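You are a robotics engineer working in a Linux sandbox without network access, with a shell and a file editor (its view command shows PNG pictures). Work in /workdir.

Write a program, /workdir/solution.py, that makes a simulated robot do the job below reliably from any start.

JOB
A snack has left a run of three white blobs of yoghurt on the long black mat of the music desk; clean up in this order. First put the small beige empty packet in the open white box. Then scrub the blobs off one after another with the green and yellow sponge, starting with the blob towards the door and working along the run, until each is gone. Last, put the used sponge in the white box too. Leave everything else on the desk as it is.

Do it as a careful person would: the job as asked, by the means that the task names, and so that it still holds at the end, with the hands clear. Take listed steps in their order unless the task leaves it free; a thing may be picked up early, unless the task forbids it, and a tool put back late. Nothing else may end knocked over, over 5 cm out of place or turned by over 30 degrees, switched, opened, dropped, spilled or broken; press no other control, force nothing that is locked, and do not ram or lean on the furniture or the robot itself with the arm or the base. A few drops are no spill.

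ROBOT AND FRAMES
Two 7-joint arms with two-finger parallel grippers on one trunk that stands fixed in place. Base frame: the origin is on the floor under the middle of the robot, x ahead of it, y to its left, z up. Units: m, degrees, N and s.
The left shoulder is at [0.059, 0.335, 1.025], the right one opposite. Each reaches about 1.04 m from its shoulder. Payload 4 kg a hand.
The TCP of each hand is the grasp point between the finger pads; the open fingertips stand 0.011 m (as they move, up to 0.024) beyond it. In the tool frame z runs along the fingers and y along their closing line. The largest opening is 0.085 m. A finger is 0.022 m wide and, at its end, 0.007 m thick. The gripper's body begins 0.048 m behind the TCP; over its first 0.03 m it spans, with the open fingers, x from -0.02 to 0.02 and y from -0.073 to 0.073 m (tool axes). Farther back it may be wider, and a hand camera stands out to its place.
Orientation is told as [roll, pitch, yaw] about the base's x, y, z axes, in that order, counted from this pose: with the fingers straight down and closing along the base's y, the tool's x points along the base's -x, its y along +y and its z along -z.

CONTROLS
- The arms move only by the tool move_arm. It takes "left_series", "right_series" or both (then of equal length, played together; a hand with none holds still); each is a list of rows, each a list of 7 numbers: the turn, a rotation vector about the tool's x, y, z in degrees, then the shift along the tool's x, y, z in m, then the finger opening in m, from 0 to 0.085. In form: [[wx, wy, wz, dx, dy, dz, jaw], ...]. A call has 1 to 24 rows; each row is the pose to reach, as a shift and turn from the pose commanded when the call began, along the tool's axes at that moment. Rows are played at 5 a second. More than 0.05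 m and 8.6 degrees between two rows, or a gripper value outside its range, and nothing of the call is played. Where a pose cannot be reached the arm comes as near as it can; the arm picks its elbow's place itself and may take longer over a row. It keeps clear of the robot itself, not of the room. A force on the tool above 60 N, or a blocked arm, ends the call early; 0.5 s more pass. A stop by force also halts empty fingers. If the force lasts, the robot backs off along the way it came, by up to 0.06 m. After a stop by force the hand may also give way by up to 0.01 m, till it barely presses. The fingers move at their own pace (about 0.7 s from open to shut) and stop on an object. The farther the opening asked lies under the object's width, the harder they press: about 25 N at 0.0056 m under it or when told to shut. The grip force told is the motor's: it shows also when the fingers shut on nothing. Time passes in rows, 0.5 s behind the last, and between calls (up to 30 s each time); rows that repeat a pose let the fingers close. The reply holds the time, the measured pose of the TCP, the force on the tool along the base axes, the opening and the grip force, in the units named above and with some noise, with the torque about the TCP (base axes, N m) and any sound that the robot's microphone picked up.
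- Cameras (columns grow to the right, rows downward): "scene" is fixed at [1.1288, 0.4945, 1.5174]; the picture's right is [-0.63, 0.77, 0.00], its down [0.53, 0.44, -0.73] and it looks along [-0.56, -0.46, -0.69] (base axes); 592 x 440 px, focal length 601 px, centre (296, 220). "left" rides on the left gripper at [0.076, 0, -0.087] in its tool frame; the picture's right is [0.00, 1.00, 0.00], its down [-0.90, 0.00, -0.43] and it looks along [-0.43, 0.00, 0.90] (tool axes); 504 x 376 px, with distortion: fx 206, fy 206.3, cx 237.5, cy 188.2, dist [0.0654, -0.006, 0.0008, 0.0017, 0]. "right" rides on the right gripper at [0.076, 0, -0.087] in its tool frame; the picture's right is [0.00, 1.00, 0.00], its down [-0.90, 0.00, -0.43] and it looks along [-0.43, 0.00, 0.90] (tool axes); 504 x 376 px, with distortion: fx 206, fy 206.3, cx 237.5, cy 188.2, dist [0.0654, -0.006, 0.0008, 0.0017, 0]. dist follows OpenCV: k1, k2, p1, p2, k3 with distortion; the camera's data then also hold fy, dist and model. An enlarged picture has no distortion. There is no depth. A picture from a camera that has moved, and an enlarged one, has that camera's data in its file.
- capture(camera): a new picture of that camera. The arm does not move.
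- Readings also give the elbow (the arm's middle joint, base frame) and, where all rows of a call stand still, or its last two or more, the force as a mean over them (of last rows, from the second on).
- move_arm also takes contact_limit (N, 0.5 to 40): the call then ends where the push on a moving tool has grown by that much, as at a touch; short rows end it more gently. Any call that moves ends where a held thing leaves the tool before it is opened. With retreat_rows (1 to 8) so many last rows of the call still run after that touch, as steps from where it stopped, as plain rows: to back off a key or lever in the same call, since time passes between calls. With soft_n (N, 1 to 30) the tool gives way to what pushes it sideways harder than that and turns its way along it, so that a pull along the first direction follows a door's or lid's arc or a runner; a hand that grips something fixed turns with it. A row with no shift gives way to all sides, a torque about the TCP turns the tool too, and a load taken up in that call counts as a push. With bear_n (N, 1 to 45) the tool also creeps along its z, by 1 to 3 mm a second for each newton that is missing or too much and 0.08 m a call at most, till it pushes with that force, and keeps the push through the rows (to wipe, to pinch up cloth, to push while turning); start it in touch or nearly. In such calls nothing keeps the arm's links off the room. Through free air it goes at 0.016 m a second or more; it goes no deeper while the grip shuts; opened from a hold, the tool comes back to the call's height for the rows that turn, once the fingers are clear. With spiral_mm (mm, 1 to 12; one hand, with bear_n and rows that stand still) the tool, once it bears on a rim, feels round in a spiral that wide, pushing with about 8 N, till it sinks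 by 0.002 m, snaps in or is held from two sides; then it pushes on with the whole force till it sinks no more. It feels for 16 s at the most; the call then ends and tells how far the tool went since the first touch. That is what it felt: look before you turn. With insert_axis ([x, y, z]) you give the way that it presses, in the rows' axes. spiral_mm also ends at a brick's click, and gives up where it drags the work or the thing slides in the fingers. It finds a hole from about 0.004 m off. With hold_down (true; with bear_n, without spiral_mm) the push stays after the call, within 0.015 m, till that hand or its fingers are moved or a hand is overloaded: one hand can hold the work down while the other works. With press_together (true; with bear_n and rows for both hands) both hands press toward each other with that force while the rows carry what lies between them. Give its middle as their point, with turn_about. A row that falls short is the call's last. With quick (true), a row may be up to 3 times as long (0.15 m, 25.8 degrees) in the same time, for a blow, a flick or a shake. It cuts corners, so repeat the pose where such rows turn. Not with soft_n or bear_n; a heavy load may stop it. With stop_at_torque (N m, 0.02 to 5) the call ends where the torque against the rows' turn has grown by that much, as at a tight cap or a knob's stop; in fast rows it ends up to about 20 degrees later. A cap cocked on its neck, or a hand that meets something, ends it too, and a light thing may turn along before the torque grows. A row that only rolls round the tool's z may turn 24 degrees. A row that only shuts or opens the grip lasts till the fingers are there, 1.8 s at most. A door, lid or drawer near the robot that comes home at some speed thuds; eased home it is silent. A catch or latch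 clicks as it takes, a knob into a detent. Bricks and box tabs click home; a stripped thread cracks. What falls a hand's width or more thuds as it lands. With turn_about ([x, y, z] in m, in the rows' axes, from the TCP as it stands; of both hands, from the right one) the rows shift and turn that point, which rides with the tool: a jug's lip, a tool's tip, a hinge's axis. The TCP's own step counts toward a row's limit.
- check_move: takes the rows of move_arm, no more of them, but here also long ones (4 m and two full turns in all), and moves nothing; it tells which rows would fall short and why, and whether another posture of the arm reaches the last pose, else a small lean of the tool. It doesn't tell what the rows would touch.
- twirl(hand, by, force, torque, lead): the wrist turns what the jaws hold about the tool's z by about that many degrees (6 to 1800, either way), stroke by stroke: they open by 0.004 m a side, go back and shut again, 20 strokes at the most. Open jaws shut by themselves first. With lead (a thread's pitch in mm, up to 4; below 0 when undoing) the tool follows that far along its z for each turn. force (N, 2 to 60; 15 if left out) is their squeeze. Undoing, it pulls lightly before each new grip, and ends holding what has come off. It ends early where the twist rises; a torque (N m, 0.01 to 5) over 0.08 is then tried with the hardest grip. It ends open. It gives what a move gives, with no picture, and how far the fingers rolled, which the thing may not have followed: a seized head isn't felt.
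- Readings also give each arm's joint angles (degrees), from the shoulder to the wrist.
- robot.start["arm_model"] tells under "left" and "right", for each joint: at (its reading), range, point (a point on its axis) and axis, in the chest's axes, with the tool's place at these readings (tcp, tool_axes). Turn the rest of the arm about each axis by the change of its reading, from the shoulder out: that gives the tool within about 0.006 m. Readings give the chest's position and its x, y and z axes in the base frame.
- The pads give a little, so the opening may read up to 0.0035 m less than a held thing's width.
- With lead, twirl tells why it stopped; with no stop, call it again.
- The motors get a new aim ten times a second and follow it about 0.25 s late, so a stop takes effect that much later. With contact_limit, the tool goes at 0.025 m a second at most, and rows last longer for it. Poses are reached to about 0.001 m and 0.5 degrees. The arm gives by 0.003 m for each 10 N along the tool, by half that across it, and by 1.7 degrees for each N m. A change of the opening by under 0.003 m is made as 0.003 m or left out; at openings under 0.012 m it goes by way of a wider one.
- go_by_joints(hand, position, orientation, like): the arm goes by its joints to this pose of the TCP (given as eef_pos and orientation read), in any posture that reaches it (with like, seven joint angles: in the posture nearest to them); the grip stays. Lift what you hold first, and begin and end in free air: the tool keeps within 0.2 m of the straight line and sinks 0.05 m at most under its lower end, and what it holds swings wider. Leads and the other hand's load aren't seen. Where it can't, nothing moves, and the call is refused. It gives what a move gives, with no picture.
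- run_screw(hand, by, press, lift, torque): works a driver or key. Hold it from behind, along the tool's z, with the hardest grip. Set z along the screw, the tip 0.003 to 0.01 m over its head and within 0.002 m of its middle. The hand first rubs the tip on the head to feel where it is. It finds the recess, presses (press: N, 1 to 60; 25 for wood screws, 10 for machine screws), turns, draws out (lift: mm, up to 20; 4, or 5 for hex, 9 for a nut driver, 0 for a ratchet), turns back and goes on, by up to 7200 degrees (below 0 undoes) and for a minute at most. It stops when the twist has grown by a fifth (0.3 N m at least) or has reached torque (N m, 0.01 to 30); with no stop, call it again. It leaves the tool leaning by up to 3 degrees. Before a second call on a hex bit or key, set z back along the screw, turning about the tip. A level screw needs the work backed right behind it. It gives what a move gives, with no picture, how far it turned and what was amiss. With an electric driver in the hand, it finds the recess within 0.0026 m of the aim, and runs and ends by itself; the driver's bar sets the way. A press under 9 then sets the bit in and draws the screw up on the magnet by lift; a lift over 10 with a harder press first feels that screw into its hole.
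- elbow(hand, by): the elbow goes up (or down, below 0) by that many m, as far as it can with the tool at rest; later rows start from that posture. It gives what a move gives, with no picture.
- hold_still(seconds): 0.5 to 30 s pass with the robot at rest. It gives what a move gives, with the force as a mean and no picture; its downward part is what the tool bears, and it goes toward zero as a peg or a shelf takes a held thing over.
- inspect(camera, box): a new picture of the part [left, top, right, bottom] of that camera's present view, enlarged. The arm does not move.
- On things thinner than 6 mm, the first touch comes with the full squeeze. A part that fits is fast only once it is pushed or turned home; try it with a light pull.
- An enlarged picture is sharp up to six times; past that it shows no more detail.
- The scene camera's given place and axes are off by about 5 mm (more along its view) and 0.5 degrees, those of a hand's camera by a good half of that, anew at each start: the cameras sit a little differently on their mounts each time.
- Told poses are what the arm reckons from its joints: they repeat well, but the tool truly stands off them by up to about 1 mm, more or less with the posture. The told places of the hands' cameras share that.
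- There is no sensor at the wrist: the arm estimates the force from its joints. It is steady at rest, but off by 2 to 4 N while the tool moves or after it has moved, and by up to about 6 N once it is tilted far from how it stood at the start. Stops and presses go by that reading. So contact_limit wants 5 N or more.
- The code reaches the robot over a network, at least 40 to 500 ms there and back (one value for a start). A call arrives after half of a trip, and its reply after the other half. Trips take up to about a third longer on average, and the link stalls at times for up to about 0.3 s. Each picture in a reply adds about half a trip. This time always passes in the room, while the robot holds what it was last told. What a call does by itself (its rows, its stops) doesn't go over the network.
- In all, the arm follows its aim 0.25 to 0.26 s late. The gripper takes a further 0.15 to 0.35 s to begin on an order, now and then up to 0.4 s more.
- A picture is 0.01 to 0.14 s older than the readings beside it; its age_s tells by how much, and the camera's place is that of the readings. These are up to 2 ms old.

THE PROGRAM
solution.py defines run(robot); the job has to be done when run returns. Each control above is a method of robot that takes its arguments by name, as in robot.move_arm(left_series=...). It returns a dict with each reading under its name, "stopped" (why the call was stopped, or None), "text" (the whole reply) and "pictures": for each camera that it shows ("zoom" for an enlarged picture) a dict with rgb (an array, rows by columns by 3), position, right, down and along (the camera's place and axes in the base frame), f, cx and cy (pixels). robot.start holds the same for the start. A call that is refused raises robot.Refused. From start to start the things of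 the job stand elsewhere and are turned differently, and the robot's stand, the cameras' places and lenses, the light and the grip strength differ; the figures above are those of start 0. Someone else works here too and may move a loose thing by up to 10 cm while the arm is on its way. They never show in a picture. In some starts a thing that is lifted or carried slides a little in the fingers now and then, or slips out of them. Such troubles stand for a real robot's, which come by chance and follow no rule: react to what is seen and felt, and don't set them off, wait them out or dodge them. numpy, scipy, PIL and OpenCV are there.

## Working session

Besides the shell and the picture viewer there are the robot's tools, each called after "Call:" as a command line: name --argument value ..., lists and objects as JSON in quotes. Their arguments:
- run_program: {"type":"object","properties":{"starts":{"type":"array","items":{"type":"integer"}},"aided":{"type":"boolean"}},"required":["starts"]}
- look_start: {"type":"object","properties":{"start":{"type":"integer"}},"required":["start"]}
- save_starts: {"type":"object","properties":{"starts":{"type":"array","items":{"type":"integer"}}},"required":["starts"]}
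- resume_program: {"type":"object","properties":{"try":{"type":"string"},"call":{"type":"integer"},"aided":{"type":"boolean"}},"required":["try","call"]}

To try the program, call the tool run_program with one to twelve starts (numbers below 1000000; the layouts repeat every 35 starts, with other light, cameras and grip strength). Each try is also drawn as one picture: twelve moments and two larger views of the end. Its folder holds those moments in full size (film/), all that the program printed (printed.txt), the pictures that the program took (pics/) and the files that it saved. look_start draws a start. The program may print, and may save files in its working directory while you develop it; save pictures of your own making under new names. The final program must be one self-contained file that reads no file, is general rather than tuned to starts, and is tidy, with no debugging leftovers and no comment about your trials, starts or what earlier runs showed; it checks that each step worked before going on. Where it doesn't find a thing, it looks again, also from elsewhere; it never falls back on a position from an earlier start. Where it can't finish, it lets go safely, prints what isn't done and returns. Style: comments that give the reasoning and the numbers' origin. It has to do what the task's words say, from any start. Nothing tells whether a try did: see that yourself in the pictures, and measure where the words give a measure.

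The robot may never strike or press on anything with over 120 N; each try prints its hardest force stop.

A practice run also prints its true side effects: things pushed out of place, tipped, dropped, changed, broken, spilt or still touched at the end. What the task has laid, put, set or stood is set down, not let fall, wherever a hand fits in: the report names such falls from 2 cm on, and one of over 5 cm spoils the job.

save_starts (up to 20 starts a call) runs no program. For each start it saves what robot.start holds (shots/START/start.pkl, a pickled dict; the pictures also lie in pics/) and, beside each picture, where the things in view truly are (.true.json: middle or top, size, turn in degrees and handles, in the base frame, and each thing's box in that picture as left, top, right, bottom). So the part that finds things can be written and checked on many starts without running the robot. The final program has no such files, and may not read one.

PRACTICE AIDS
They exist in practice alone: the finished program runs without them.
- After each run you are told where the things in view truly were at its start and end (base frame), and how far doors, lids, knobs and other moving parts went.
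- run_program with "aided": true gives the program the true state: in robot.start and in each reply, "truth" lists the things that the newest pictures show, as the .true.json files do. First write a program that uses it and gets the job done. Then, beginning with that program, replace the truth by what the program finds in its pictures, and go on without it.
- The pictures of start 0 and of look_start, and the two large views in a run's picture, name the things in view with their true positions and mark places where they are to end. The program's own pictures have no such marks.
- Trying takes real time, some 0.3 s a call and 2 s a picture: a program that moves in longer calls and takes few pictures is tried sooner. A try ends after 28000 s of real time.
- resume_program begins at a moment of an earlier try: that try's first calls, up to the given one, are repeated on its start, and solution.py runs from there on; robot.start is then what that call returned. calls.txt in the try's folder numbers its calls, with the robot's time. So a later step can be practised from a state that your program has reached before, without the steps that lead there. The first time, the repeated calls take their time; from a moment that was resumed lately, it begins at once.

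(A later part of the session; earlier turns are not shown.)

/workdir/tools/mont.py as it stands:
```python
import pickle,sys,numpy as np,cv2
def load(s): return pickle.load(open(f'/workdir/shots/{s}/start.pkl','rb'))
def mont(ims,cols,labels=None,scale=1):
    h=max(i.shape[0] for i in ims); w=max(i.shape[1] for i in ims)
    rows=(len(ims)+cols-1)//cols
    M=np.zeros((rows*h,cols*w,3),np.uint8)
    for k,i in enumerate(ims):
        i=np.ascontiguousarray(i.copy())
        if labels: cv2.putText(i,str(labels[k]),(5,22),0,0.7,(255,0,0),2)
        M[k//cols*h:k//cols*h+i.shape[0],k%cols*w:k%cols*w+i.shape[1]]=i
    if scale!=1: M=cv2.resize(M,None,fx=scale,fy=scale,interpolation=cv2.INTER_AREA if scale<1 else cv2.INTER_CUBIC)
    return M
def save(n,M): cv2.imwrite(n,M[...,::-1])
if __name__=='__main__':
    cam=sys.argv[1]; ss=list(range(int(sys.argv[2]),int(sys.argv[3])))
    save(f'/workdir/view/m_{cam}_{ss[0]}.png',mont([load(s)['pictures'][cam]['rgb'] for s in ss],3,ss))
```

View /workdir/view/m_scene_9.png

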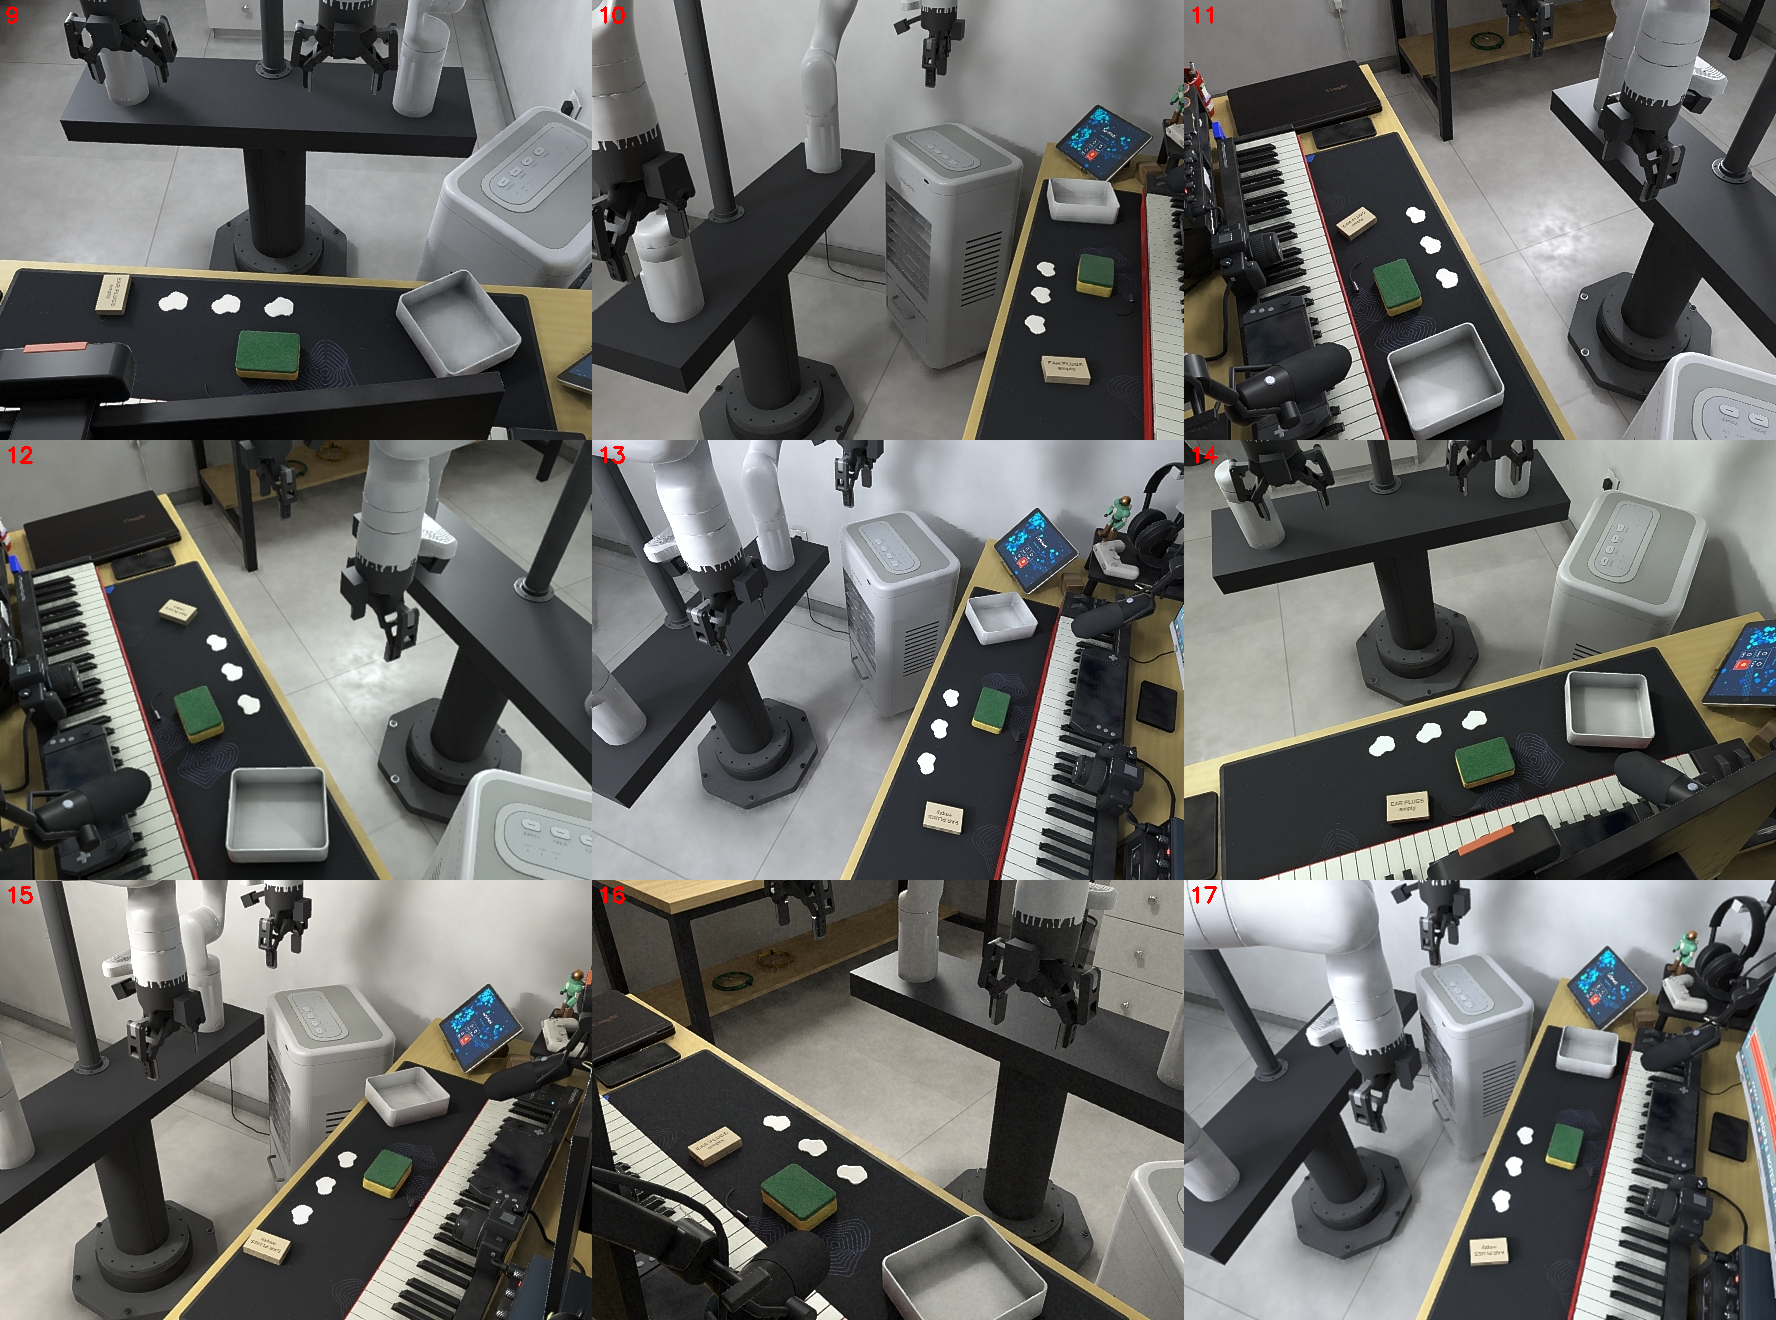

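View /workdir/view/m_right_0.png

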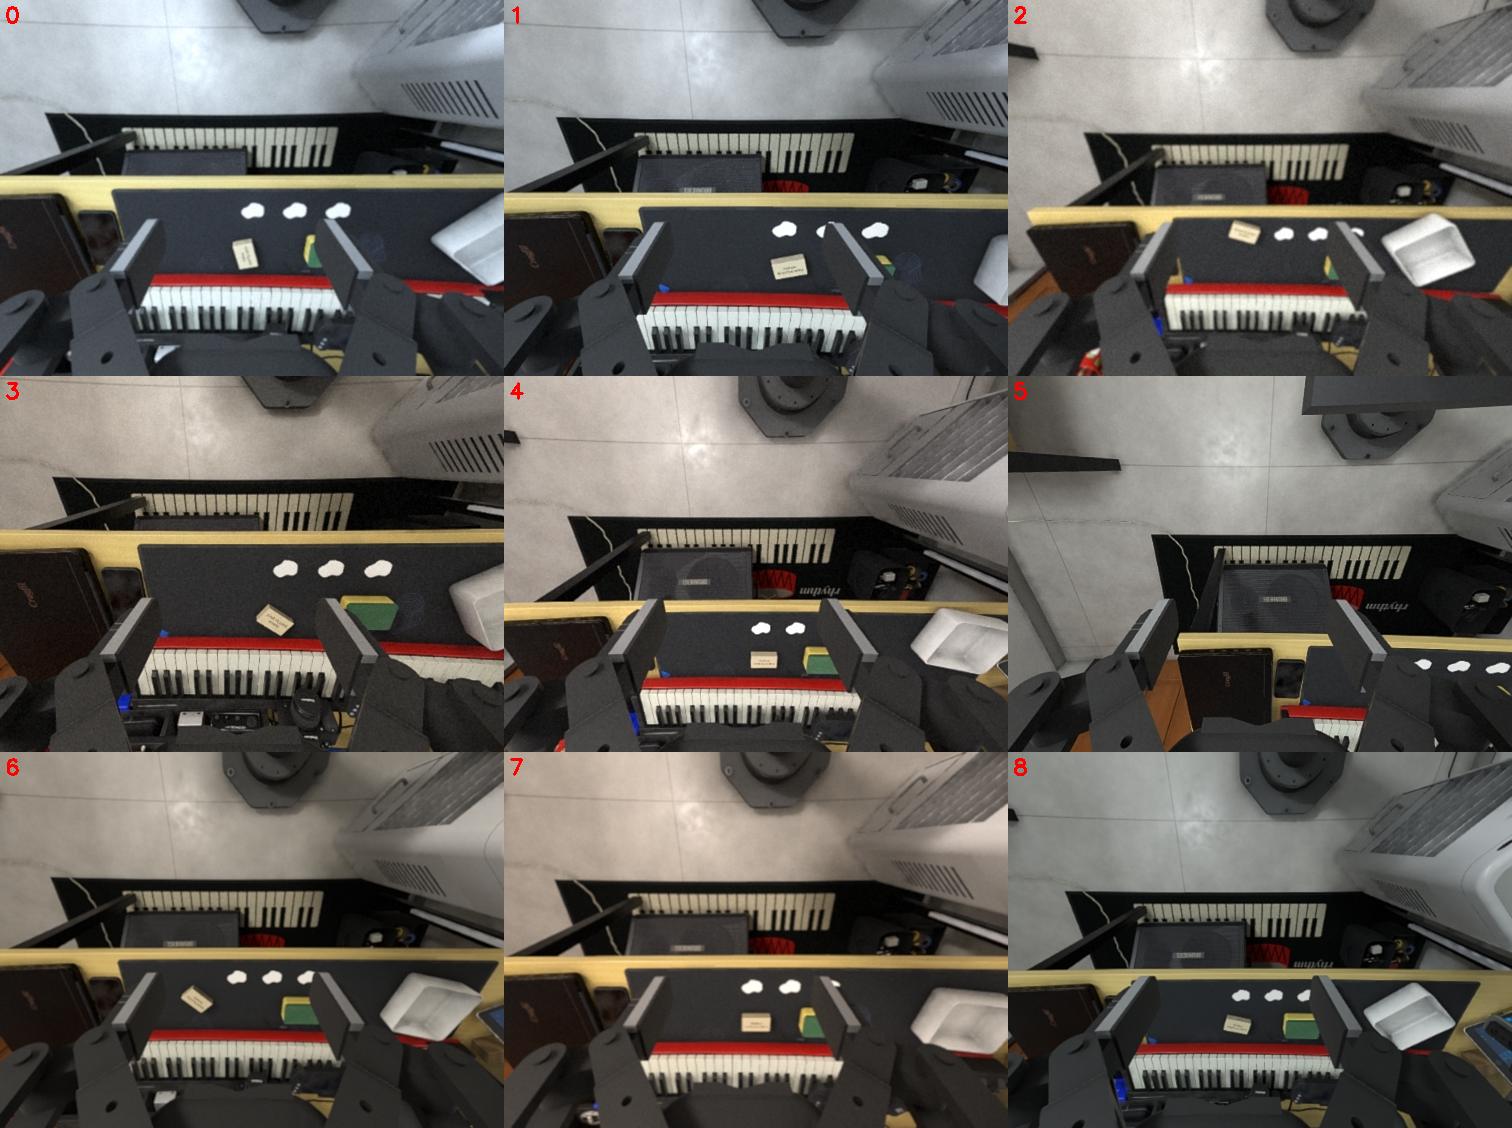

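```bash
cd /workdir; cat > solution.py <<'E'
import numpy as np
from scipy.spatial.transform import Rotation as Rot
R0=np.diag([-1.,1.,-1.])
def rot(o): return Rot.from_euler('xyz',o,degrees=True).as_matrix()@R0
def goto(robot,st,hand,p,o,jaw=0.085):
    while True:
        p0=np.array(st[hand+'_eef_pos']);Ra=rot(st[hand+'_orientation'])
        d=Ra.T@(np.array(p)-p0); w=Rot.from_matrix(Ra.T@rot(o)).as_rotvec(degrees=True)
        n=int(max(np.linalg.norm(d)/0.04,np.linalg.norm(w)/7.5))+1
        rows=[[*(w*k/n),*(d*k/n),jaw] for k in range(1,min(n,24)+1)]
        st=robot.move_arm(**{hand+'_series':[[float(x) for x in r] for r in rows]})
        print(st['text']); print(list(st.keys()), list(st['pictures'].keys()))
        if n<=24: return st
def run(robot):
    st=robot.start
    st=goto(robot,st,'right',[0.45,-0.35,1.15],[-70,0,0])
    r=robot.capture(camera='right'); print(r['text'], list(r.keys()))
    st=goto(robot,st,'right',[0.45,-0.35,1.15],[0,0,0])
    st=goto(robot,st,'right',[0.5,-0.3,1.2],[0,-50,0])
    r=robot.capture(camera='right')
    st=goto(robot,st,'right',[0.45,-0.35,1.15],[0,0,0])
    st=goto(robot,st,'right',[0.3,-0.4,1.15],[0,70,0])
    r=robot.capture(camera='right')
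    st=goto(robot,st,'left',[0.45,0.3,1.15],[70,0,0])
    r=robot.capture(camera='left')
    st=goto(robot,st,'left',[0.5,0.2,1.15],[0,0,0])
    st=goto(robot,st,'left',[0.55,0.1,1.05],[0,-40,0])
    r=robot.capture(camera='left')
    r=robot.inspect(camera='left',box=[200,80,400,230]); print(r['text'],{a:(b if a!='rgb' else b.shape) for a,b in r['pictures']['zoom'].items()})
    r=robot.inspect(camera='scene',box=[200,80,400,230]); print(r['text'],{a:(b if a!='rgb' else b.shape) for a,b in r['pictures']['zoom'].items()})
E
```

```text
(no output)
```

Call:
run_program --starts '[0]' --aided true

```text
start 0: the program ran to its end; ended at 21 s after 15 calls; force stops 0; side effects: none; picture: runs/004_start0/film.png
truly, at the start (base frame, m): empty packet middle [0.783, -0.176, 0.761], turned 13.0 degrees; storage box middle [0.719, 0.316, 0.778], turned 142.0 degrees; sponge middle [0.765, 0.01, 0.769]; cooler power button middle [0.363, 0.439, 0.76], slid to -0.0 (shut 0.0, open 0.001); cooler speed button middle [0.331, 0.468, 0.76], slid to -0.0 (shut 0.0, open 0.001); desk mat middle [0.744, -0.006, 0.751], turned -90.0 degrees; cooler cool button middle [0.3, 0.498, 0.76], slid to -0.0 (shut 0.0, open 0.001)
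truly, at the end (base frame, m): empty packet middle [0.783, -0.176, 0.761], turned 13.0 degrees; storage box middle [0.719, 0.316, 0.778], turned 142.0 degrees; sponge middle [0.765, 0.01, 0.769]; desk mat middle [0.744, -0.006, 0.751], turned -90.0 degrees; microphone middle [0.944, 0.216, 0.945], turned to 0.0 degrees (shut 0.0, open 60.0); short adapter cable middle [0.826, -0.051, 0.757], turned -90.0 degrees; microphone mute button middle [0.963, 0.228, 0.985], slid to -0.0 (shut 0.0, open 0.002)
truly, parts that move: cooler power button slides from 0 (shut) to 1 (open) mm: -0 at the start, -0 to -0 on the way, -0 at the end; cooler speed button slides from 0 (shut) to 1 (open) mm: -0 at the start, -0 to -0 on the way, -0 at the end; cooler cool button slides from 0 (shut) to 1 (open) mm: -0 at the start, -0 to -0 on the way, -0 at the end; microphone turns from 0 (shut) to 60 (open) degrees: 0 at the start, 0 to 0 on the way, 0 at the end; microphone mute button slides from 0 (shut) to 2 (open) mm: -0 at the start, -0 to -0 on the way, -0 at the end
les: [-28.9, 25.5, -42.0, 65.3, 12.8, 117.3, 170.4]
right_elbow: [0.212, -0.422, 1.407]
left joints allow a turn about the tool's z of: [20.0, -360.0]
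chest position: [0.0001, -0.0001, 1.0246]
chest axes: [[1.0, 0.0, 0.0], [0.0, 1.0, 0.0], [0.0, 0.0, 1.0]]
['stopped', 'text', 'time_s', 'left_eef_pos', 'left_orientation', 'left_wrist_force', 'left_wrist_torque', 'left_width', 'left_grip_force', 'left_joint angles', 'left_elbow', 'right_eef_pos', 'right_orientation', 'right_wrist_force', 'right_wrist_torque', 'right_width', 'right_grip_force', 'right_joint angles', 'right_elbow', "left joints allow a turn about the tool's z of", 'chest position', 'chest axes', 'truth', 'pictures'] []
time_s: 19.9
left_eef_pos: [0.5491, 0.1006, 1.0498]
left_orientation: [-0.1, -39.6, 0.2]
left_wrist_force: [-1.2, -0.3, 1.9]
left_wrist_torque: [-0.08, 0.18, 0.02]
left_width: 0.0851
left_grip_force: 0.1
left_joint angles: [33.3, 13.1, -5.8, 104.7, 43.5, 37.6, 111.8]
left_elbow: [0.142, 0.282, 1.435]
right_eef_pos: [0.4013, -0.3668, 1.1503]
right_orientation: [0.3, 22.6, 0.4]
right_wrist_force: [0.3, 0.5, 2.3]
right_wrist_torque: [-0.36, -0.1, -0.09]
right_width: 0.0851
right_grip_force: 0.2
right_joint angles: [-28.9, 25.5, -42.0, 65.3, 12.8, 117.3, 170.4]
right_elbow: [0.2119, -0.422, 1.406]
left joints allow a turn about the tool's z of: [70.0, -360.0]
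chest position: [0.0001, -0.0001, 1.0246]
chest axes: [[1.0, 0.0, 0.0], [0.0, 1.0, 0.0], [0.0, 0.0, 1.0]]
['stopped', 'text', 'time_s', 'left_eef_pos', 'left_orientation', 'left_wrist_force', 'left_wrist_torque', 'left_width', 'left_grip_force', 'left_joint angles', 'left_elbow', 'right_eef_pos', 'right_orientation', 'right_wrist_force', 'right_wrist_torque', 'right_width', 'right_grip_force', 'right_joint angles', 'right_elbow', "left joints allow a turn about the tool's z of", 'chest position', 'chest axes', 'truth', 'pictures'] []
2.55 times; it has an f, cx and cy of its own {'position': array([0.4357, 0.0997, 1.0686]), 'right': array([-3.5e-03,  1.0e+00, -1.0e-04]), 'down': array([0.4198, 0.0016, 0.9077]), 'along': array([ 0.9077,  0.0031, -0.4198]), 'f': 524.6, 'cx': 100.8, 'cy': 270.4, 'age_s': 0.032, 'rgb': (376, 504, 3)}
2.93 times; it has an f, cx and cy of its own {'position': array([1.1288, 0.4945, 1.5174]), 'right': array([-0.6342,  0.7732,  0.    ]), 'down': array([ 0.5319,  0.4363, -0.7258]), 'along': array([-0.5612, -0.4603, -0.688 ]), 'f': 1761.8, 'cx': 284.3, 'cy': 410.7, 'age_s': 0.028, 'rgb': (440, 592, 3)}
```

```bash
cd /workdir; ls runs/004_start0 runs/004_start0/pics runs/004_start0/film; cat runs/004_start0/calls.txt; head -60 runs/004_start0/printed.txt; python3 - <<'E'
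import sys,glob,cv2
sys.path.insert(0,'tools')
from mont import *
fs=sorted(glob.glob('runs/004_start0/pics/*.png'))[3:]
save('view/a.png',mont([cv2.imread(f)[...,::-1] for f in fs],3,[f.split('/')[-1] for f in fs]))
E
```

```text
runs/004_start0:
calls.txt
film
film.png
pics
printed.txt
solution.py

runs/004_start0/film:
00_0s.png
01_0s.png
02_5s.png
03_5s.png
04_5s.png
05_11s.png
06_11s.png
07_18s.png
08_18s.png
09_18s.png
10_21s.png
11_21s.png

runs/004_start0/pics:
000_left.json
000_left.png
000_right.json
000_right.png
000_scene.json
000_scene.png
002_right.json
002_right.png
006_right.json
006_right.png
010_right.json
010_right.png
012_left.json
012_left.png
016_left.json
016_left.png
017_zoom.json
017_zoom.png
018_zoom.json
018_zoom.png
1 2.6 s move_arm
2 2.6 s capture
3 5.4 s move_arm
4 8.2 s move_arm
5 8.3 s capture
6 10.9 s move_arm
7 12.6 s move_arm
8 12.6 s capture
9 15.2 s move_arm
10 15.3 s capture
11 18.1 s move_arm
12 19.9 s move_arm
13 20.2 s capture
14 20.3 s inspect
15 20.4 s inspect
time_s: 2.6
left_eef_pos: [0.4918, 0.2313, 1.0608]
left_orientation: [-0.2, 0.0, 0.0]
left_wrist_force: [-0.3, -0.1, 0.4]
left_wrist_torque: [0.01, -0.05, -0.04]
left_width: 0.0851
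left_grip_force: 0.0
left_joint angles: [-11.5, 22.3, -36.3, 80.4, 13.0, 81.4, 155.4]
left_elbow: [0.2119, 0.3679, 1.415]
right_eef_pos: [0.4499, -0.35, 1.1499]
right_orientation: [-69.9, 0.0, -0.2]
right_wrist_force: [3.7, -1.1, -0.1]
right_wrist_torque: [-0.02, -0.01, -0.65]
right_width: 0.0851
right_grip_force: 0.0
right_joint angles: [25.9, 28.4, -13.3, 88.8, 57.7, 113.4, 137.6]
right_elbow: [0.2421, -0.2479, 1.3948]
right joints allow a turn about the tool's z of: [360.0, -40.0]
chest position: [0.0001, -0.0001, 1.0246]
chest axes: [[1.0, 0.0, 0.0], [0.0, 1.0, 0.0], [0.0, 0.0, 1.0]]
['stopped', 'text', 'time_s', 'left_eef_pos', 'left_orientation', 'left_wrist_force', 'left_wrist_torque', 'left_width', 'left_grip_force', 'left_joint angles', 'left_elbow', 'right_eef_pos', 'right_orientation', 'right_wrist_force', 'right_wrist_torque', 'right_width', 'right_grip_force', 'right_joint angles', 'right_elbow', "right joints allow a turn about the tool's z of", 'chest position', 'chest axes', 'truth', 'pictures'] []
taken ['stopped', 'text', 'taken', 'truth', 'pictures']
time_s: 5.4
left_eef_pos: [0.4919, 0.2315, 1.0608]
left_orientation: [-0.2, 0.0, 0.0]
left_wrist_force: [-0.7, -0.5, 0.1]
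left_wrist_torque: [0.05, -0.14, -0.05]
left_width: 0.0851
left_grip_force: 0.2
left_joint angles: [-11.5, 22.3, -36.3, 80.5, 12.9, 81.4, 155.4]
left_elbow: [0.2121, 0.3681, 1.4161]
right_eef_pos: [0.4505, -0.3496, 1.1508]
right_orientation: [-0.2, 0.0, 0.5]
right_wrist_force: [0.9, 0.5, -1.1]
right_wrist_torque: [-0.2, 0.06, 0.05]
right_width: 0.0851
right_grip_force: 0.1
right_joint angles: [-30.2, 13.6, -36.7, 74.5, 8.3, 94.5, 175.4]
right_elbow: [0.1391, -0.3841, 1.4349]
right joints allow a turn about the tool's z of: [360.0, 0.0]
chest position: [0.0001, -0.0, 1.0246]
chest axes: [[1.0, 0.0, 0.0], [0.0, 1.0, -0.0001], [0.0, 0.0001, 1.0]]
['stopped', 'text', 'time_s', 'left_eef_pos', 'left_orientation', 'left_wrist_force', 'left_wrist_torque', 'left_width', 'left_grip_force', 'left_joint angles', 'left_elbow', 'right_eef_pos', 'right_orientation', 'right_wrist_force', 'right_wrist_torque', 'right_width', 'right_grip_force', 'right_joint angles', 'right_elbow', "right joints allow a turn about the tool's z of", 'chest position', 'chest axes', 'truth', 'pictures'] []
time_s: 8.2
left_eef_pos: [0.4918, 0.2313, 1.0609]
left_orientation: [-0.2, 0.0, 0.0]
left_wrist_force: [-2.2, -1.4, -0.8]
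left_wrist_torque: [0.1, -0.34, -0.03]
left_width: 0.0851
left_grip_force: 0.0
left_joint angles: [-11.5, 22.3, -36.3, 80.4, 12.9, 81.4, 155.4]
left_elbow: [0.2119, 0.3679, 1.4151]
right_eef_pos: [0.4999, -0.3012, 1.1996]
right_orientation: [0.3, -49.9, -0.8]
right_wrist_force: [-2.9, -1.0, -1.7]
right_wrist_torque: [-0.12, -0.52, -0.02]
right_width: 0.0851
right_grip_force: 0.0
right_joint angles: [-117.6, 19.0, -140.5, 109.7, 41.7, 42.4, 139.5]
right_elbow: [-0.0159, -0.44, 1.424]
```

View /workdir/view/a.png

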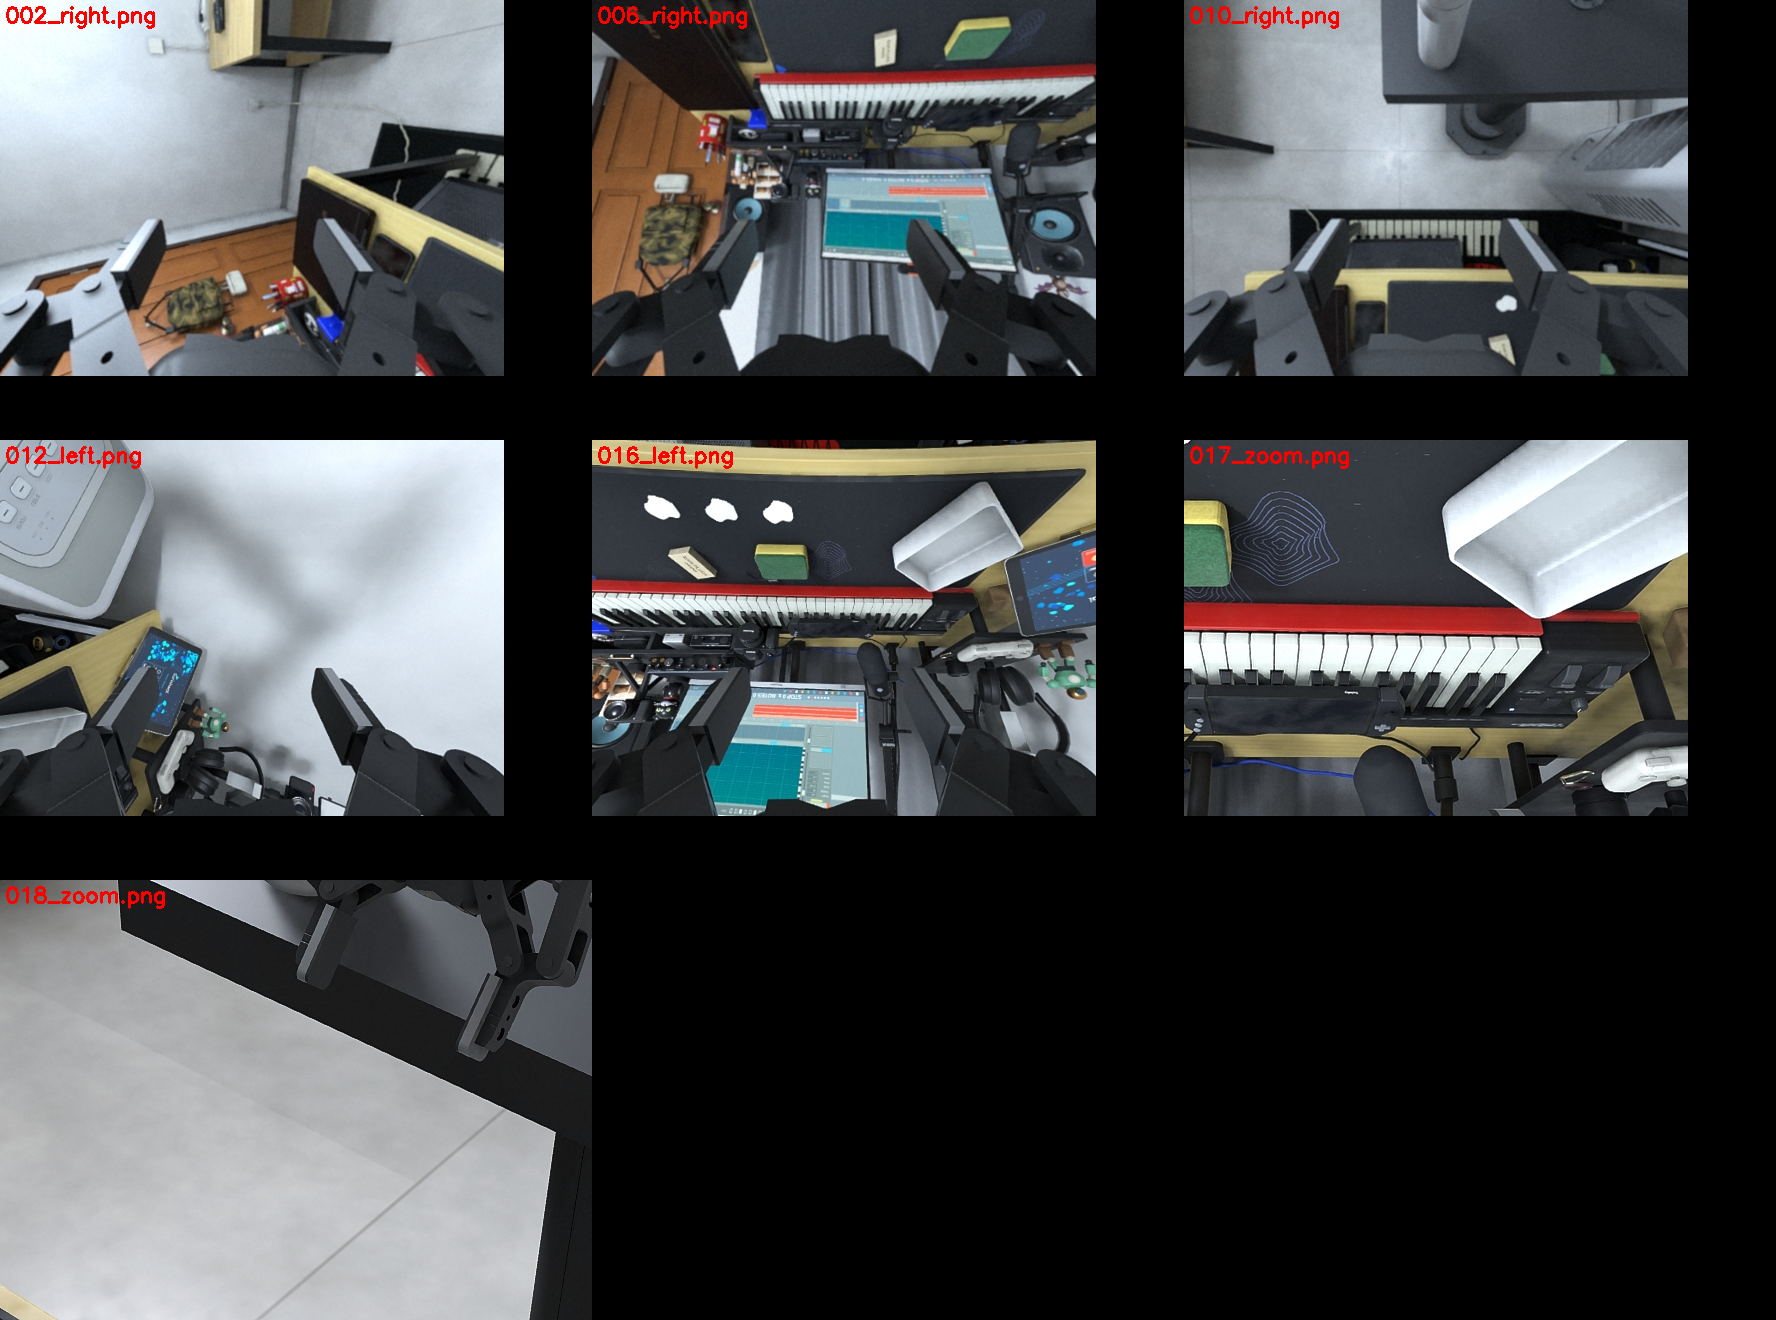

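View /workdir/runs/004_start0/film.png

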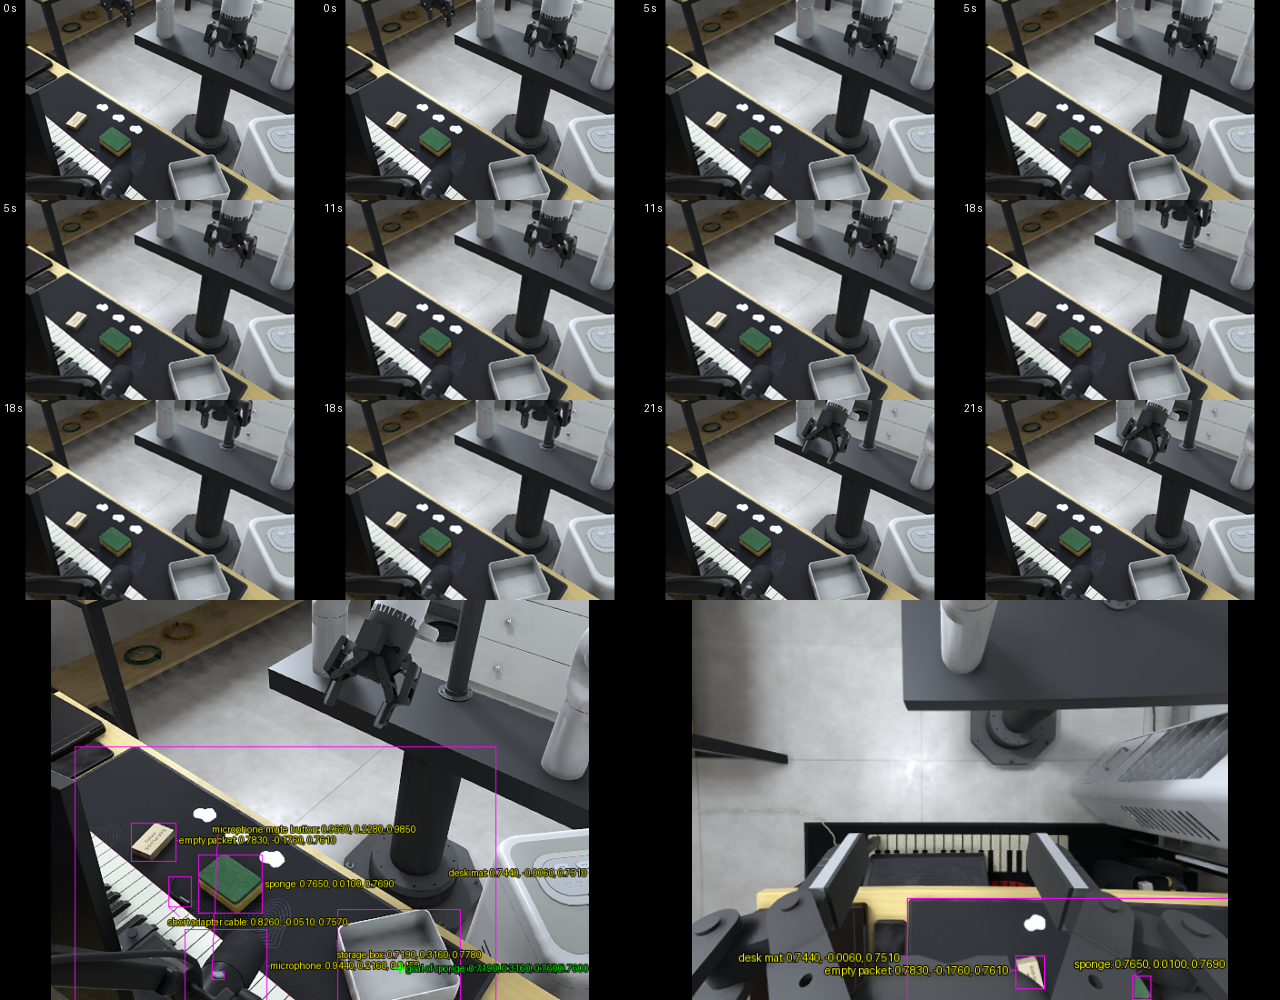

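```bash
cd /workdir; cat > tools/base.py <<'E'
import numpy as np, cv2, pickle
from scipy.spatial.transform import Rotation as Rot
R0=np.diag([-1.,1.,-1.])
def rot(o): return Rot.from_euler('xyz',o,degrees=True).as_matrix()@R0
def ori(R): return Rot.from_matrix(R@R0).as_euler('xyz',degrees=True)
def att(yaw,pitch=0,roll=0):
    # yaw about z, then pitch about the closing line (positive: camera side up), roll about tool x
    return Rot.from_euler('ZYX',[yaw,pitch,roll],degrees=True).as_matrix()@R0
class Bot:
    def __init__(s,robot):
        s.r=robot; s.st=robot.start; s.a={}; s.jaw={}; s.p={}
        for h in('left','right'):
            o=s.st[h+'_orientation']; y=o[2]
            if h=='left' and y<-45: y+=360
            if h=='right' and y>45: y-=360
            s.a[h]=np.array([y,o[1],o[0]]); s.jaw[h]=min(.085,s.st[h+'_width']); s.p[h]=np.array(s.st[h+'_eef_pos'])
    def show(s,h,tag=''):
        st=s.st
        print(tag,st['time_s'],h,st[h+'_eef_pos'],st[h+'_orientation'],'F',st[h+'_wrist_force'],'T',st[h+'_wrist_torque'],'w',st[h+'_width'],'g',st[h+'_grip_force'],'q',st[h+'_joint angles'],st['stopped'],{k:v for k,v in st.items() if not k.startswith(('left','right','chest')) and k not in('text','stopped','truth','pictures','time_s')})
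    def path(s,h,poses,tag='',**kw):
        Ra=att(*s.a[h]);p0=s.p[h]
        rows=[[float(x) for x in [*Rot.from_matrix(Ra.T@att(*a)).as_rotvec(degrees=True),*(Ra.T@(np.array(p)-p0)),j]] for p,a,j in poses]
        s.st=s.r.move_arm(**{h+'_series':rows},**kw)
        s.p[h],s.a[h],s.jaw[h]=np.array(poses[-1][0],float),np.array(poses[-1][1],float),poses[-1][2]
        if s.st['stopped'] or 'bear_n' in kw or np.linalg.norm(s.p[h]-s.st[h+'_eef_pos'])>0.004:
            s.p[h]=np.array(s.st[h+'_eef_pos']); o=s.st[h+'_orientation']
            s.a[h]=np.array([s.a[h][0]+(o[2]-s.a[h][0]+180)%360-180,o[1],o[0]])
        s.show(h,tag); return s.st
    def go(s,h,p=None,a=None,jaw=None,step=0.04,tag='',**kw):
        p=s.p[h] if p is None else np.array(p,float); a=s.a[h] if a is None else np.array(a,float); jaw=s.jaw[h] if jaw is None else jaw
        p0,a0=s.p[h],s.a[h]
        n=int(max(np.linalg.norm(p-p0)/step,np.abs(a-a0).sum()/7.5))+1
        P=[(p0+(p-p0)*k/n,a0+(a-a0)*k/n,jaw) for k in range(1,n+1)]
        for i in range(0,n,20):
            s.path(h,P[i:i+20],tag,**kw)
            if s.st['stopped']: break
        return s.st
    def zoom(s,cam,pt,half):
        pic=s.r.capture(camera=cam)['pictures'][cam]
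        d=np.array(pt)-pic['position']; z=d@pic['along']
        u=pic['cx']+pic['f']*(d@pic['right'])/z; v=pic['cy']+pic['f']*(d@pic['down'])/z; k=half*pic['f']/z
        H,W=pic['rgb'].shape[:2]
        return s.r.inspect(camera=cam,box=[int(max(0,u-k*1.34)),int(max(0,v-k)),int(min(W,u+k*1.34)),int(min(H,v+k))])['pictures']['zoom']
    def truth(s,name):
        for src in (s.st,s.r.start):
            t=src.get('truth')
            if isinstance(t,dict): t=t['things']
            for x in t or []:
                if x['name']==name: return x
E
cat > /tmp/exp.py <<'E'
def run(robot):
    b=Bot(robot)
    print(robot.start['truth'])
    sc=robot.start['pictures']['scene']
    b.go('right',[0.45,-0.45,1.1])
    p=sc['position']+0.8*sc['along']
    print(p)
    p=np.array([0.66,0.11,0.98])
    yaw=np.degrees(np.arctan2(-sc['along'][1],-sc['along'][0]))
    b.go('left',p,[yaw,-46.5,0]); Rl=att(*b.a['left'])
    for j in (0.085,0.065,0.045,0.0):
        b.go('left',jaw=j); b.go('left',jaw=j)
        b.zoom('scene',p-0.04*Rl[:,2],0.085)
    b.zoom('scene',p-0.1*Rl[:,2],0.17)
    for k in range(2):
        R=att(*b.a['left'])
        rows=[[0,0,-18*i,0,0,0,0.045] for i in range(1,6)]
        b.st=robot.move_arm(left_series=rows); b.show('left')
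        b.zoom('scene',p-0.04*Rl[:,2],0.085)
        b.zoom('scene',p-0.1*Rl[:,2],0.17)
E
cat tools/base.py /tmp/exp.py > solution.py
python3 - <<'E'
import pickle,numpy as np
d=pickle.load(open('/workdir/shots/0/start.pkl','rb'))
m=d['arm_model']['left'];P=np.array(m['point'])
print(np.linalg.norm(P[3]-P[1]),np.linalg.norm(P[5]-P[3]),np.linalg.norm(np.array(m['tcp'])-P[5]))
for s in range(40):
    d=pickle.load(open(f'/workdir/shots/{s}/start.pkl','rb'))
    print(s,d['left_eef_pos'],d['left_orientation'],d['left_joint angles'][6],d['right_eef_pos'],d['right_orientation'],d['right_joint angles'][6],d['chest position'],d['pictures']['scene']['position'],round(d['pictures']['scene']['f']),d['pictures']['left']['f'],d['pictures']['left']['rgb'].shape)
E
```

```text
0.420766075153404 0.31449372012808147 0.3095019709145646
0 [0.4918, 0.2313, 1.0609] [-0.2, 0.0, 0.0] 155.4 [0.5088, -0.1911, 1.05] [0.0, -0.1, 0.0] 146.2 [0.0001, -0.0001, 1.0246] [1.1288 0.4945 1.5174] 601 206.0 (376, 504, 3)
1 [0.5121, 0.182, 1.0425] [0.0, 0.0, 0.0] 147.9 [0.4842, -0.2468, 1.0189] [0.0, 0.0, 0.0] 139.7 [-0.0001, 0.0, 1.0248] [1.0796 0.2843 1.5767] 569 206.0 (376, 504, 3)
2 [0.4463, 0.1114, 1.1238] [0.0, 0.0, 0.0] 143.5 [0.4475, -0.3085, 1.1127] [0.0, -0.1, 0.0] 149.4 [-0.0, 0.0001, 1.0247] [ 1.1605 -0.3531  1.4938] 498 206.0 (376, 504, 3)
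3 [0.3971, 0.2316, 1.1086] [0.0, 0.0, 0.0] 133.5 [0.5022, -0.2078, 1.0469] [0.0, 0.0, -0.1] 145.9 [0.0002, -0.0, 1.0249] [ 0.9938 -0.3942  1.4641] 441 206.0 (376, 504, 3)
4 [0.428, 0.167, 1.0754] [0.0, 0.0, -0.1] 147.9 [0.4073, -0.2132, 1.0889] [0.0, 0.0, 0.0] 150.7 [-0.0, 0.0002, 1.0248] [1.0656 0.6614 1.4034] 539 206.0 (376, 504, 3)
5 [0.4308, 0.1632, 1.1081] [0.0, -0.1, 0.0] 147.6 [0.3192, -0.5614, 1.0694] [0.0, 0.0, 0.0] -137.2 [-0.0, -0.0001, 1.0248] [0.936  0.7146 1.5739] 413 206.0 (376, 504, 3)
6 [0.4944, 0.2253, 1.0195] [0.0, 0.0, 0.0] 155.0 [0.4304, -0.1606, 1.1023] [0.0, 0.0, 0.0] 143.7 [-0.0002, 0.0, 1.0251] [0.8811 0.4722 1.6514] 467 206.0 (376, 504, 3)
7 [0.4846, 0.2454, 1.0491] [0.0, 0.1, -0.1] 160.7 [0.4393, -0.1371, 1.0608] [0.0, -0.1, 0.0] 140.9 [-0.0, -0.0, 1.0249] [ 0.7253 -0.8504  1.5593] 604 206.0 (376, 504, 3)
8 [0.5288, 0.1241, 1.0268] [0.0, 0.0, 0.0] 141.9 [0.4118, -0.2042, 1.1217] [0.1, 0.0, 0.1] 137.9 [-0.0001, -0.0, 1.0248] [ 1.1381 -0.0716  1.6279] 517 206.0 (376, 504, 3)
9 [0.4333, 0.1524, 1.0759] [0.0, 0.0, -0.1] 144.7 [0.432, -0.1585, 1.0745] [0.0, 0.0, 0.0] 143.2 [0.0001, 0.0001, 1.0249] [1.1053 0.1204 1.5903] 573 206.0 (376, 504, 3)
10 [0.4173, 0.1935, 1.0834] [0.0, 0.0, 0.0] 140.1 [0.3015, -0.5785, 1.0954] [0.0, 0.0, 0.0] -133.3 [0.0001, 0.0002, 1.0248] [ 0.7307 -0.9738  1.4504] 551 206.0 (376, 504, 3)
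11 [0.4321, 0.1574, 1.0554] [-0.1, -0.1, -0.1] 143.2 [0.4161, -0.1973, 1.0781] [0.1, -0.1, -0.2] 146.9 [-0.0001, -0.0001, 1.0249] [0.8435 0.5496 1.5437] 503 206.0 (376, 504, 3)
12 [0.5161, 0.1708, 1.0171] [-0.1, -0.2, 0.0] 147.9 [0.5015, -0.2087, 1.0153] [0.0, 0.0, -0.1] 141.3 [-0.0002, 0.0, 1.0247] [0.8302 0.5842 1.5404] 512 206.0 (376, 504, 3)
13 [0.4159, 0.1972, 1.115] [0.0, -0.1, 0.0] 134.0 [0.404, -0.2194, 1.0883] [0.0, 0.0, 0.0] 141.4 [0.0, -0.0001, 1.0249] [ 0.7861 -0.5614  1.5515] 416 206.0 (376, 504, 3)
14 [0.439, 0.137, 1.0659] [0.0, 0.0, 0.0] 143.0 [0.4175, -0.1936, 1.0759] [0.0, -0.1, 0.0] 142.6 [0.0, -0.0002, 1.0247] [ 1.1349 -0.1041  1.5995] 496 206.0 (376, 504, 3)
15 [0.4342, 0.1521, 1.0982] [0.0, -0.1, 0.0] 146.8 [0.483, -0.2503, 1.08] [0.0, -0.1, -0.1] 143.7 [-0.0001, -0.0, 1.0247] [ 1.0644 -0.8391  1.5905] 604 206.0 (376, 504, 3)
16 [0.5269, 0.2472, 1.0152] [0.0, -0.1, 0.0] 151.3 [0.4989, -0.214, 1.0185] [0.0, 0.1, 0.0] 144.3 [0.0001, 0.0, 1.0248] [1.1145 0.5559 1.3903] 599 206.0 (376, 504, 3)
17 [0.4363, 0.1436, 1.1195] [0.0, 0.1, -0.1] 147.0 [0.4999, -0.2133, 1.0614] [0.0, -0.1, 0.0] 144.5 [0.0, -0.0, 1.0248] [ 0.7753 -0.5454  1.5468] 412 206.0 (376, 504, 3)
18 [0.5086, 0.1924, 1.0526] [0.0, 0.0, 0.0] 145.2 [0.4972, -0.2195, 1.0179] [0.1, -0.1, -0.1] 139.8 [-0.0001, -0.0002, 1.0249] [1.1103 0.1318 1.5651] 589 206.0 (376, 504, 3)
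19 [0.4988, 0.2173, 1.0235] [0.0, -0.1, 0.0] 145.8 [0.5056, -0.1985, 1.0146] [0.0, 0.1, 0.0] 142.6 [-0.0001, 0.0, 1.0247] [1.0193 0.6978 1.3425] 604 206.0 (376, 504, 3)
20 [0.4762, 0.2624, 1.0189] [0.0, 0.0, 0.0] 160.2 [0.4942, -0.2268, 1.0192] [0.0, -0.1, -0.1] 139.3 [-0.0001, 0.0, 1.025] [0.8972 0.5737 1.6231] 460 206.0 (376, 504, 3)
21 [0.4267, 0.1715, 1.0892] [0.0, 0.0, 0.0] 137.8 [0.4729, -0.2683, 1.0339] [0.0, -0.1, -0.3] 140.9 [0.0001, -0.0, 1.0247] [ 0.966  -0.5575  1.3508] 475 206.0 (376, 504, 3)
22 [0.446, 0.1123, 1.0633] [0.0, 0.0, -0.1] 142.0 [0.509, -0.1923, 1.0299] [0.1, 0.1, -0.1] 143.5 [0.0, -0.0001, 1.0247] [ 0.8965 -0.6461  1.4099] 439 206.0 (376, 504, 3)
23 [0.4337, 0.1524, 1.0957] [0.0, 0.0, 0.0] 148.9 [0.4093, -0.2084, 1.1163] [0.0, -0.1, 0.0] 140.3 [-0.0, 0.0001, 1.0249] [0.8602 0.4786 1.6265] 479 206.0 (376, 504, 3)
24 [0.4311, 0.1602, 1.1088] [0.0, 0.0, 0.0] 149.1 [0.449, -0.306, 1.0466] [0.0, 0.1, 0.0] 137.8 [-0.0, 0.0001, 1.0248] [ 0.9277 -0.6101  1.4807] 427 206.0 (376, 504, 3)
25 [0.4249, 0.1758, 1.0956] [0.0, 0.0, 0.0] 151.4 [0.4317, -0.1579, 1.079] [0.0, 0.0, 0.1] 143.9 [0.0001, -0.0, 1.0247] [ 1.0393 -0.193   1.5555] 471 206.0 (376, 504, 3)
26 [0.432, 0.1569, 1.097] [0.1, 0.0, 0.0] 136.0 [0.4134, -0.2009, 1.086] [0.0, 0.0, 0.0] 138.2 [-0.0001, 0.0001, 1.0248] [0.788  0.6222 1.514 ] 500 206.0 (376, 504, 3)
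27 [0.4399, 0.134, 1.1126] [0.0, 0.0, 0.0] 144.9 [0.4747, -0.2639, 1.0198] [0.0, 0.0, 0.0] 140.3 [-0.0001, 0.0002, 1.0248] [ 1.1463 -0.512   1.3619] 452 206.0 (376, 504, 3)
28 [0.4411, 0.1279, 1.0942] [0.1, 0.0, -0.2] 144.5 [0.4719, -0.2689, 1.0272] [0.0, -0.1, 0.0] 136.9 [0.0, -0.0001, 1.0248] [ 0.9644 -0.4329  1.5469] 439 206.0 (376, 504, 3)
29 [0.4432, 0.1224, 1.0695] [0.0, 0.1, 0.0] 141.9 [0.4849, -0.2456, 1.0337] [0.0, 0.0, -0.1] 137.4 [0.0001, -0.0001, 1.0247] [ 1.0939 -0.2989  1.5934] 463 206.0 (376, 504, 3)
30 [0.3992, 0.2283, 1.1065] [0.0, 0.0, 0.0] 125.9 [0.4373, -0.1422, 1.0849] [0.0, 0.1, 0.0] 142.2 [-0.0001, 0.0001, 1.0247] [0.8799 0.6985 1.5136] 478 206.0 (376, 504, 3)
31 [0.4377, 0.1405, 1.0566] [0.0, 0.0, -0.1] 144.5 [0.4962, -0.2219, 1.0533] [0.1, 0.0, -0.1] 141.1 [0.0001, 0.0003, 1.0248] [0.8454 0.5094 1.5741] 512 206.0 (376, 504, 3)
32 [0.4315, 0.1584, 1.0784] [0.0, 0.0, -0.1] 144.6 [0.4022, -0.2243, 1.0996] [0.0, -0.1, 0.0] 142.7 [0.0001, -0.0, 1.025] [1.0293 0.526  1.5573] 491 206.0 (376, 504, 3)
33 [0.4379, 0.1416, 1.0781] [0.0, 0.0, 0.0] 144.8 [0.4284, -0.1657, 1.0608] [0.0, 0.0, 0.0] 143.0 [0.0001, -0.0002, 1.0249] [0.8934 0.6743 1.4751] 532 206.0 (376, 504, 3)
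34 [0.5062, 0.1973, 1.0217] [0.0, -0.1, 0.0] 141.8 [0.5241, -0.1414, 1.0245] [-0.1, 0.0, 0.0] 140.5 [-0.0001, -0.0001, 1.0247] [0.864  0.7447 1.408 ] 592 206.0 (376, 504, 3)
35 [0.4141, 0.1987, 1.083] [0.0, 0.0, 0.0] 151.7 [0.3089, -0.574, 1.1107] [0.0, 0.0, 0.0] -135.2 [0.0001, -0.0001, 1.0248] [0.9539 0.3689 1.7858] 406 206.0 (376, 504, 3)
36 [0.5144, 0.1747, 1.0175] [0.0, 0.1, 0.0] 140.9 [0.4351, -0.1487, 1.1215] [0.0, -0.1, 0.1] 145.2 [0.0001, 0.0001, 1.0249] [0.8288 0.6054 1.5796] 448 206.0 (376, 504, 3)
37 [0.5094, 0.1892, 1.028] [0.0, 0.0, 0.0] 142.4 [0.2763, -0.5998, 1.0994] [0.0, 0.0, 0.0] -128.4 [-0.0001, -0.0, 1.0248] [ 1.0107 -0.6461  1.6777] 452 206.0 (376, 504, 3)
38 [0.4677, 0.2779, 1.0784] [-0.1, 0.0, 0.2] 124.5 [0.5056, -0.1987, 1.0533] [0.0, 0.0, 0.0] 145.0 [-0.0002, -0.0, 1.0249] [0.9754 0.458  1.5813] 572 206.0 (376, 504, 3)
39 [0.4246, 0.1762, 1.1051] [-0.1, 0.1, 0.0] 149.2 [0.4954, -0.2243, 1.0482] [0.0, 0.0, -0.1] 141.1 [0.0, 0.0002, 1.0247] [1.1523 0.0979 1.6038] 565 206.0 (376, 504, 3)
```

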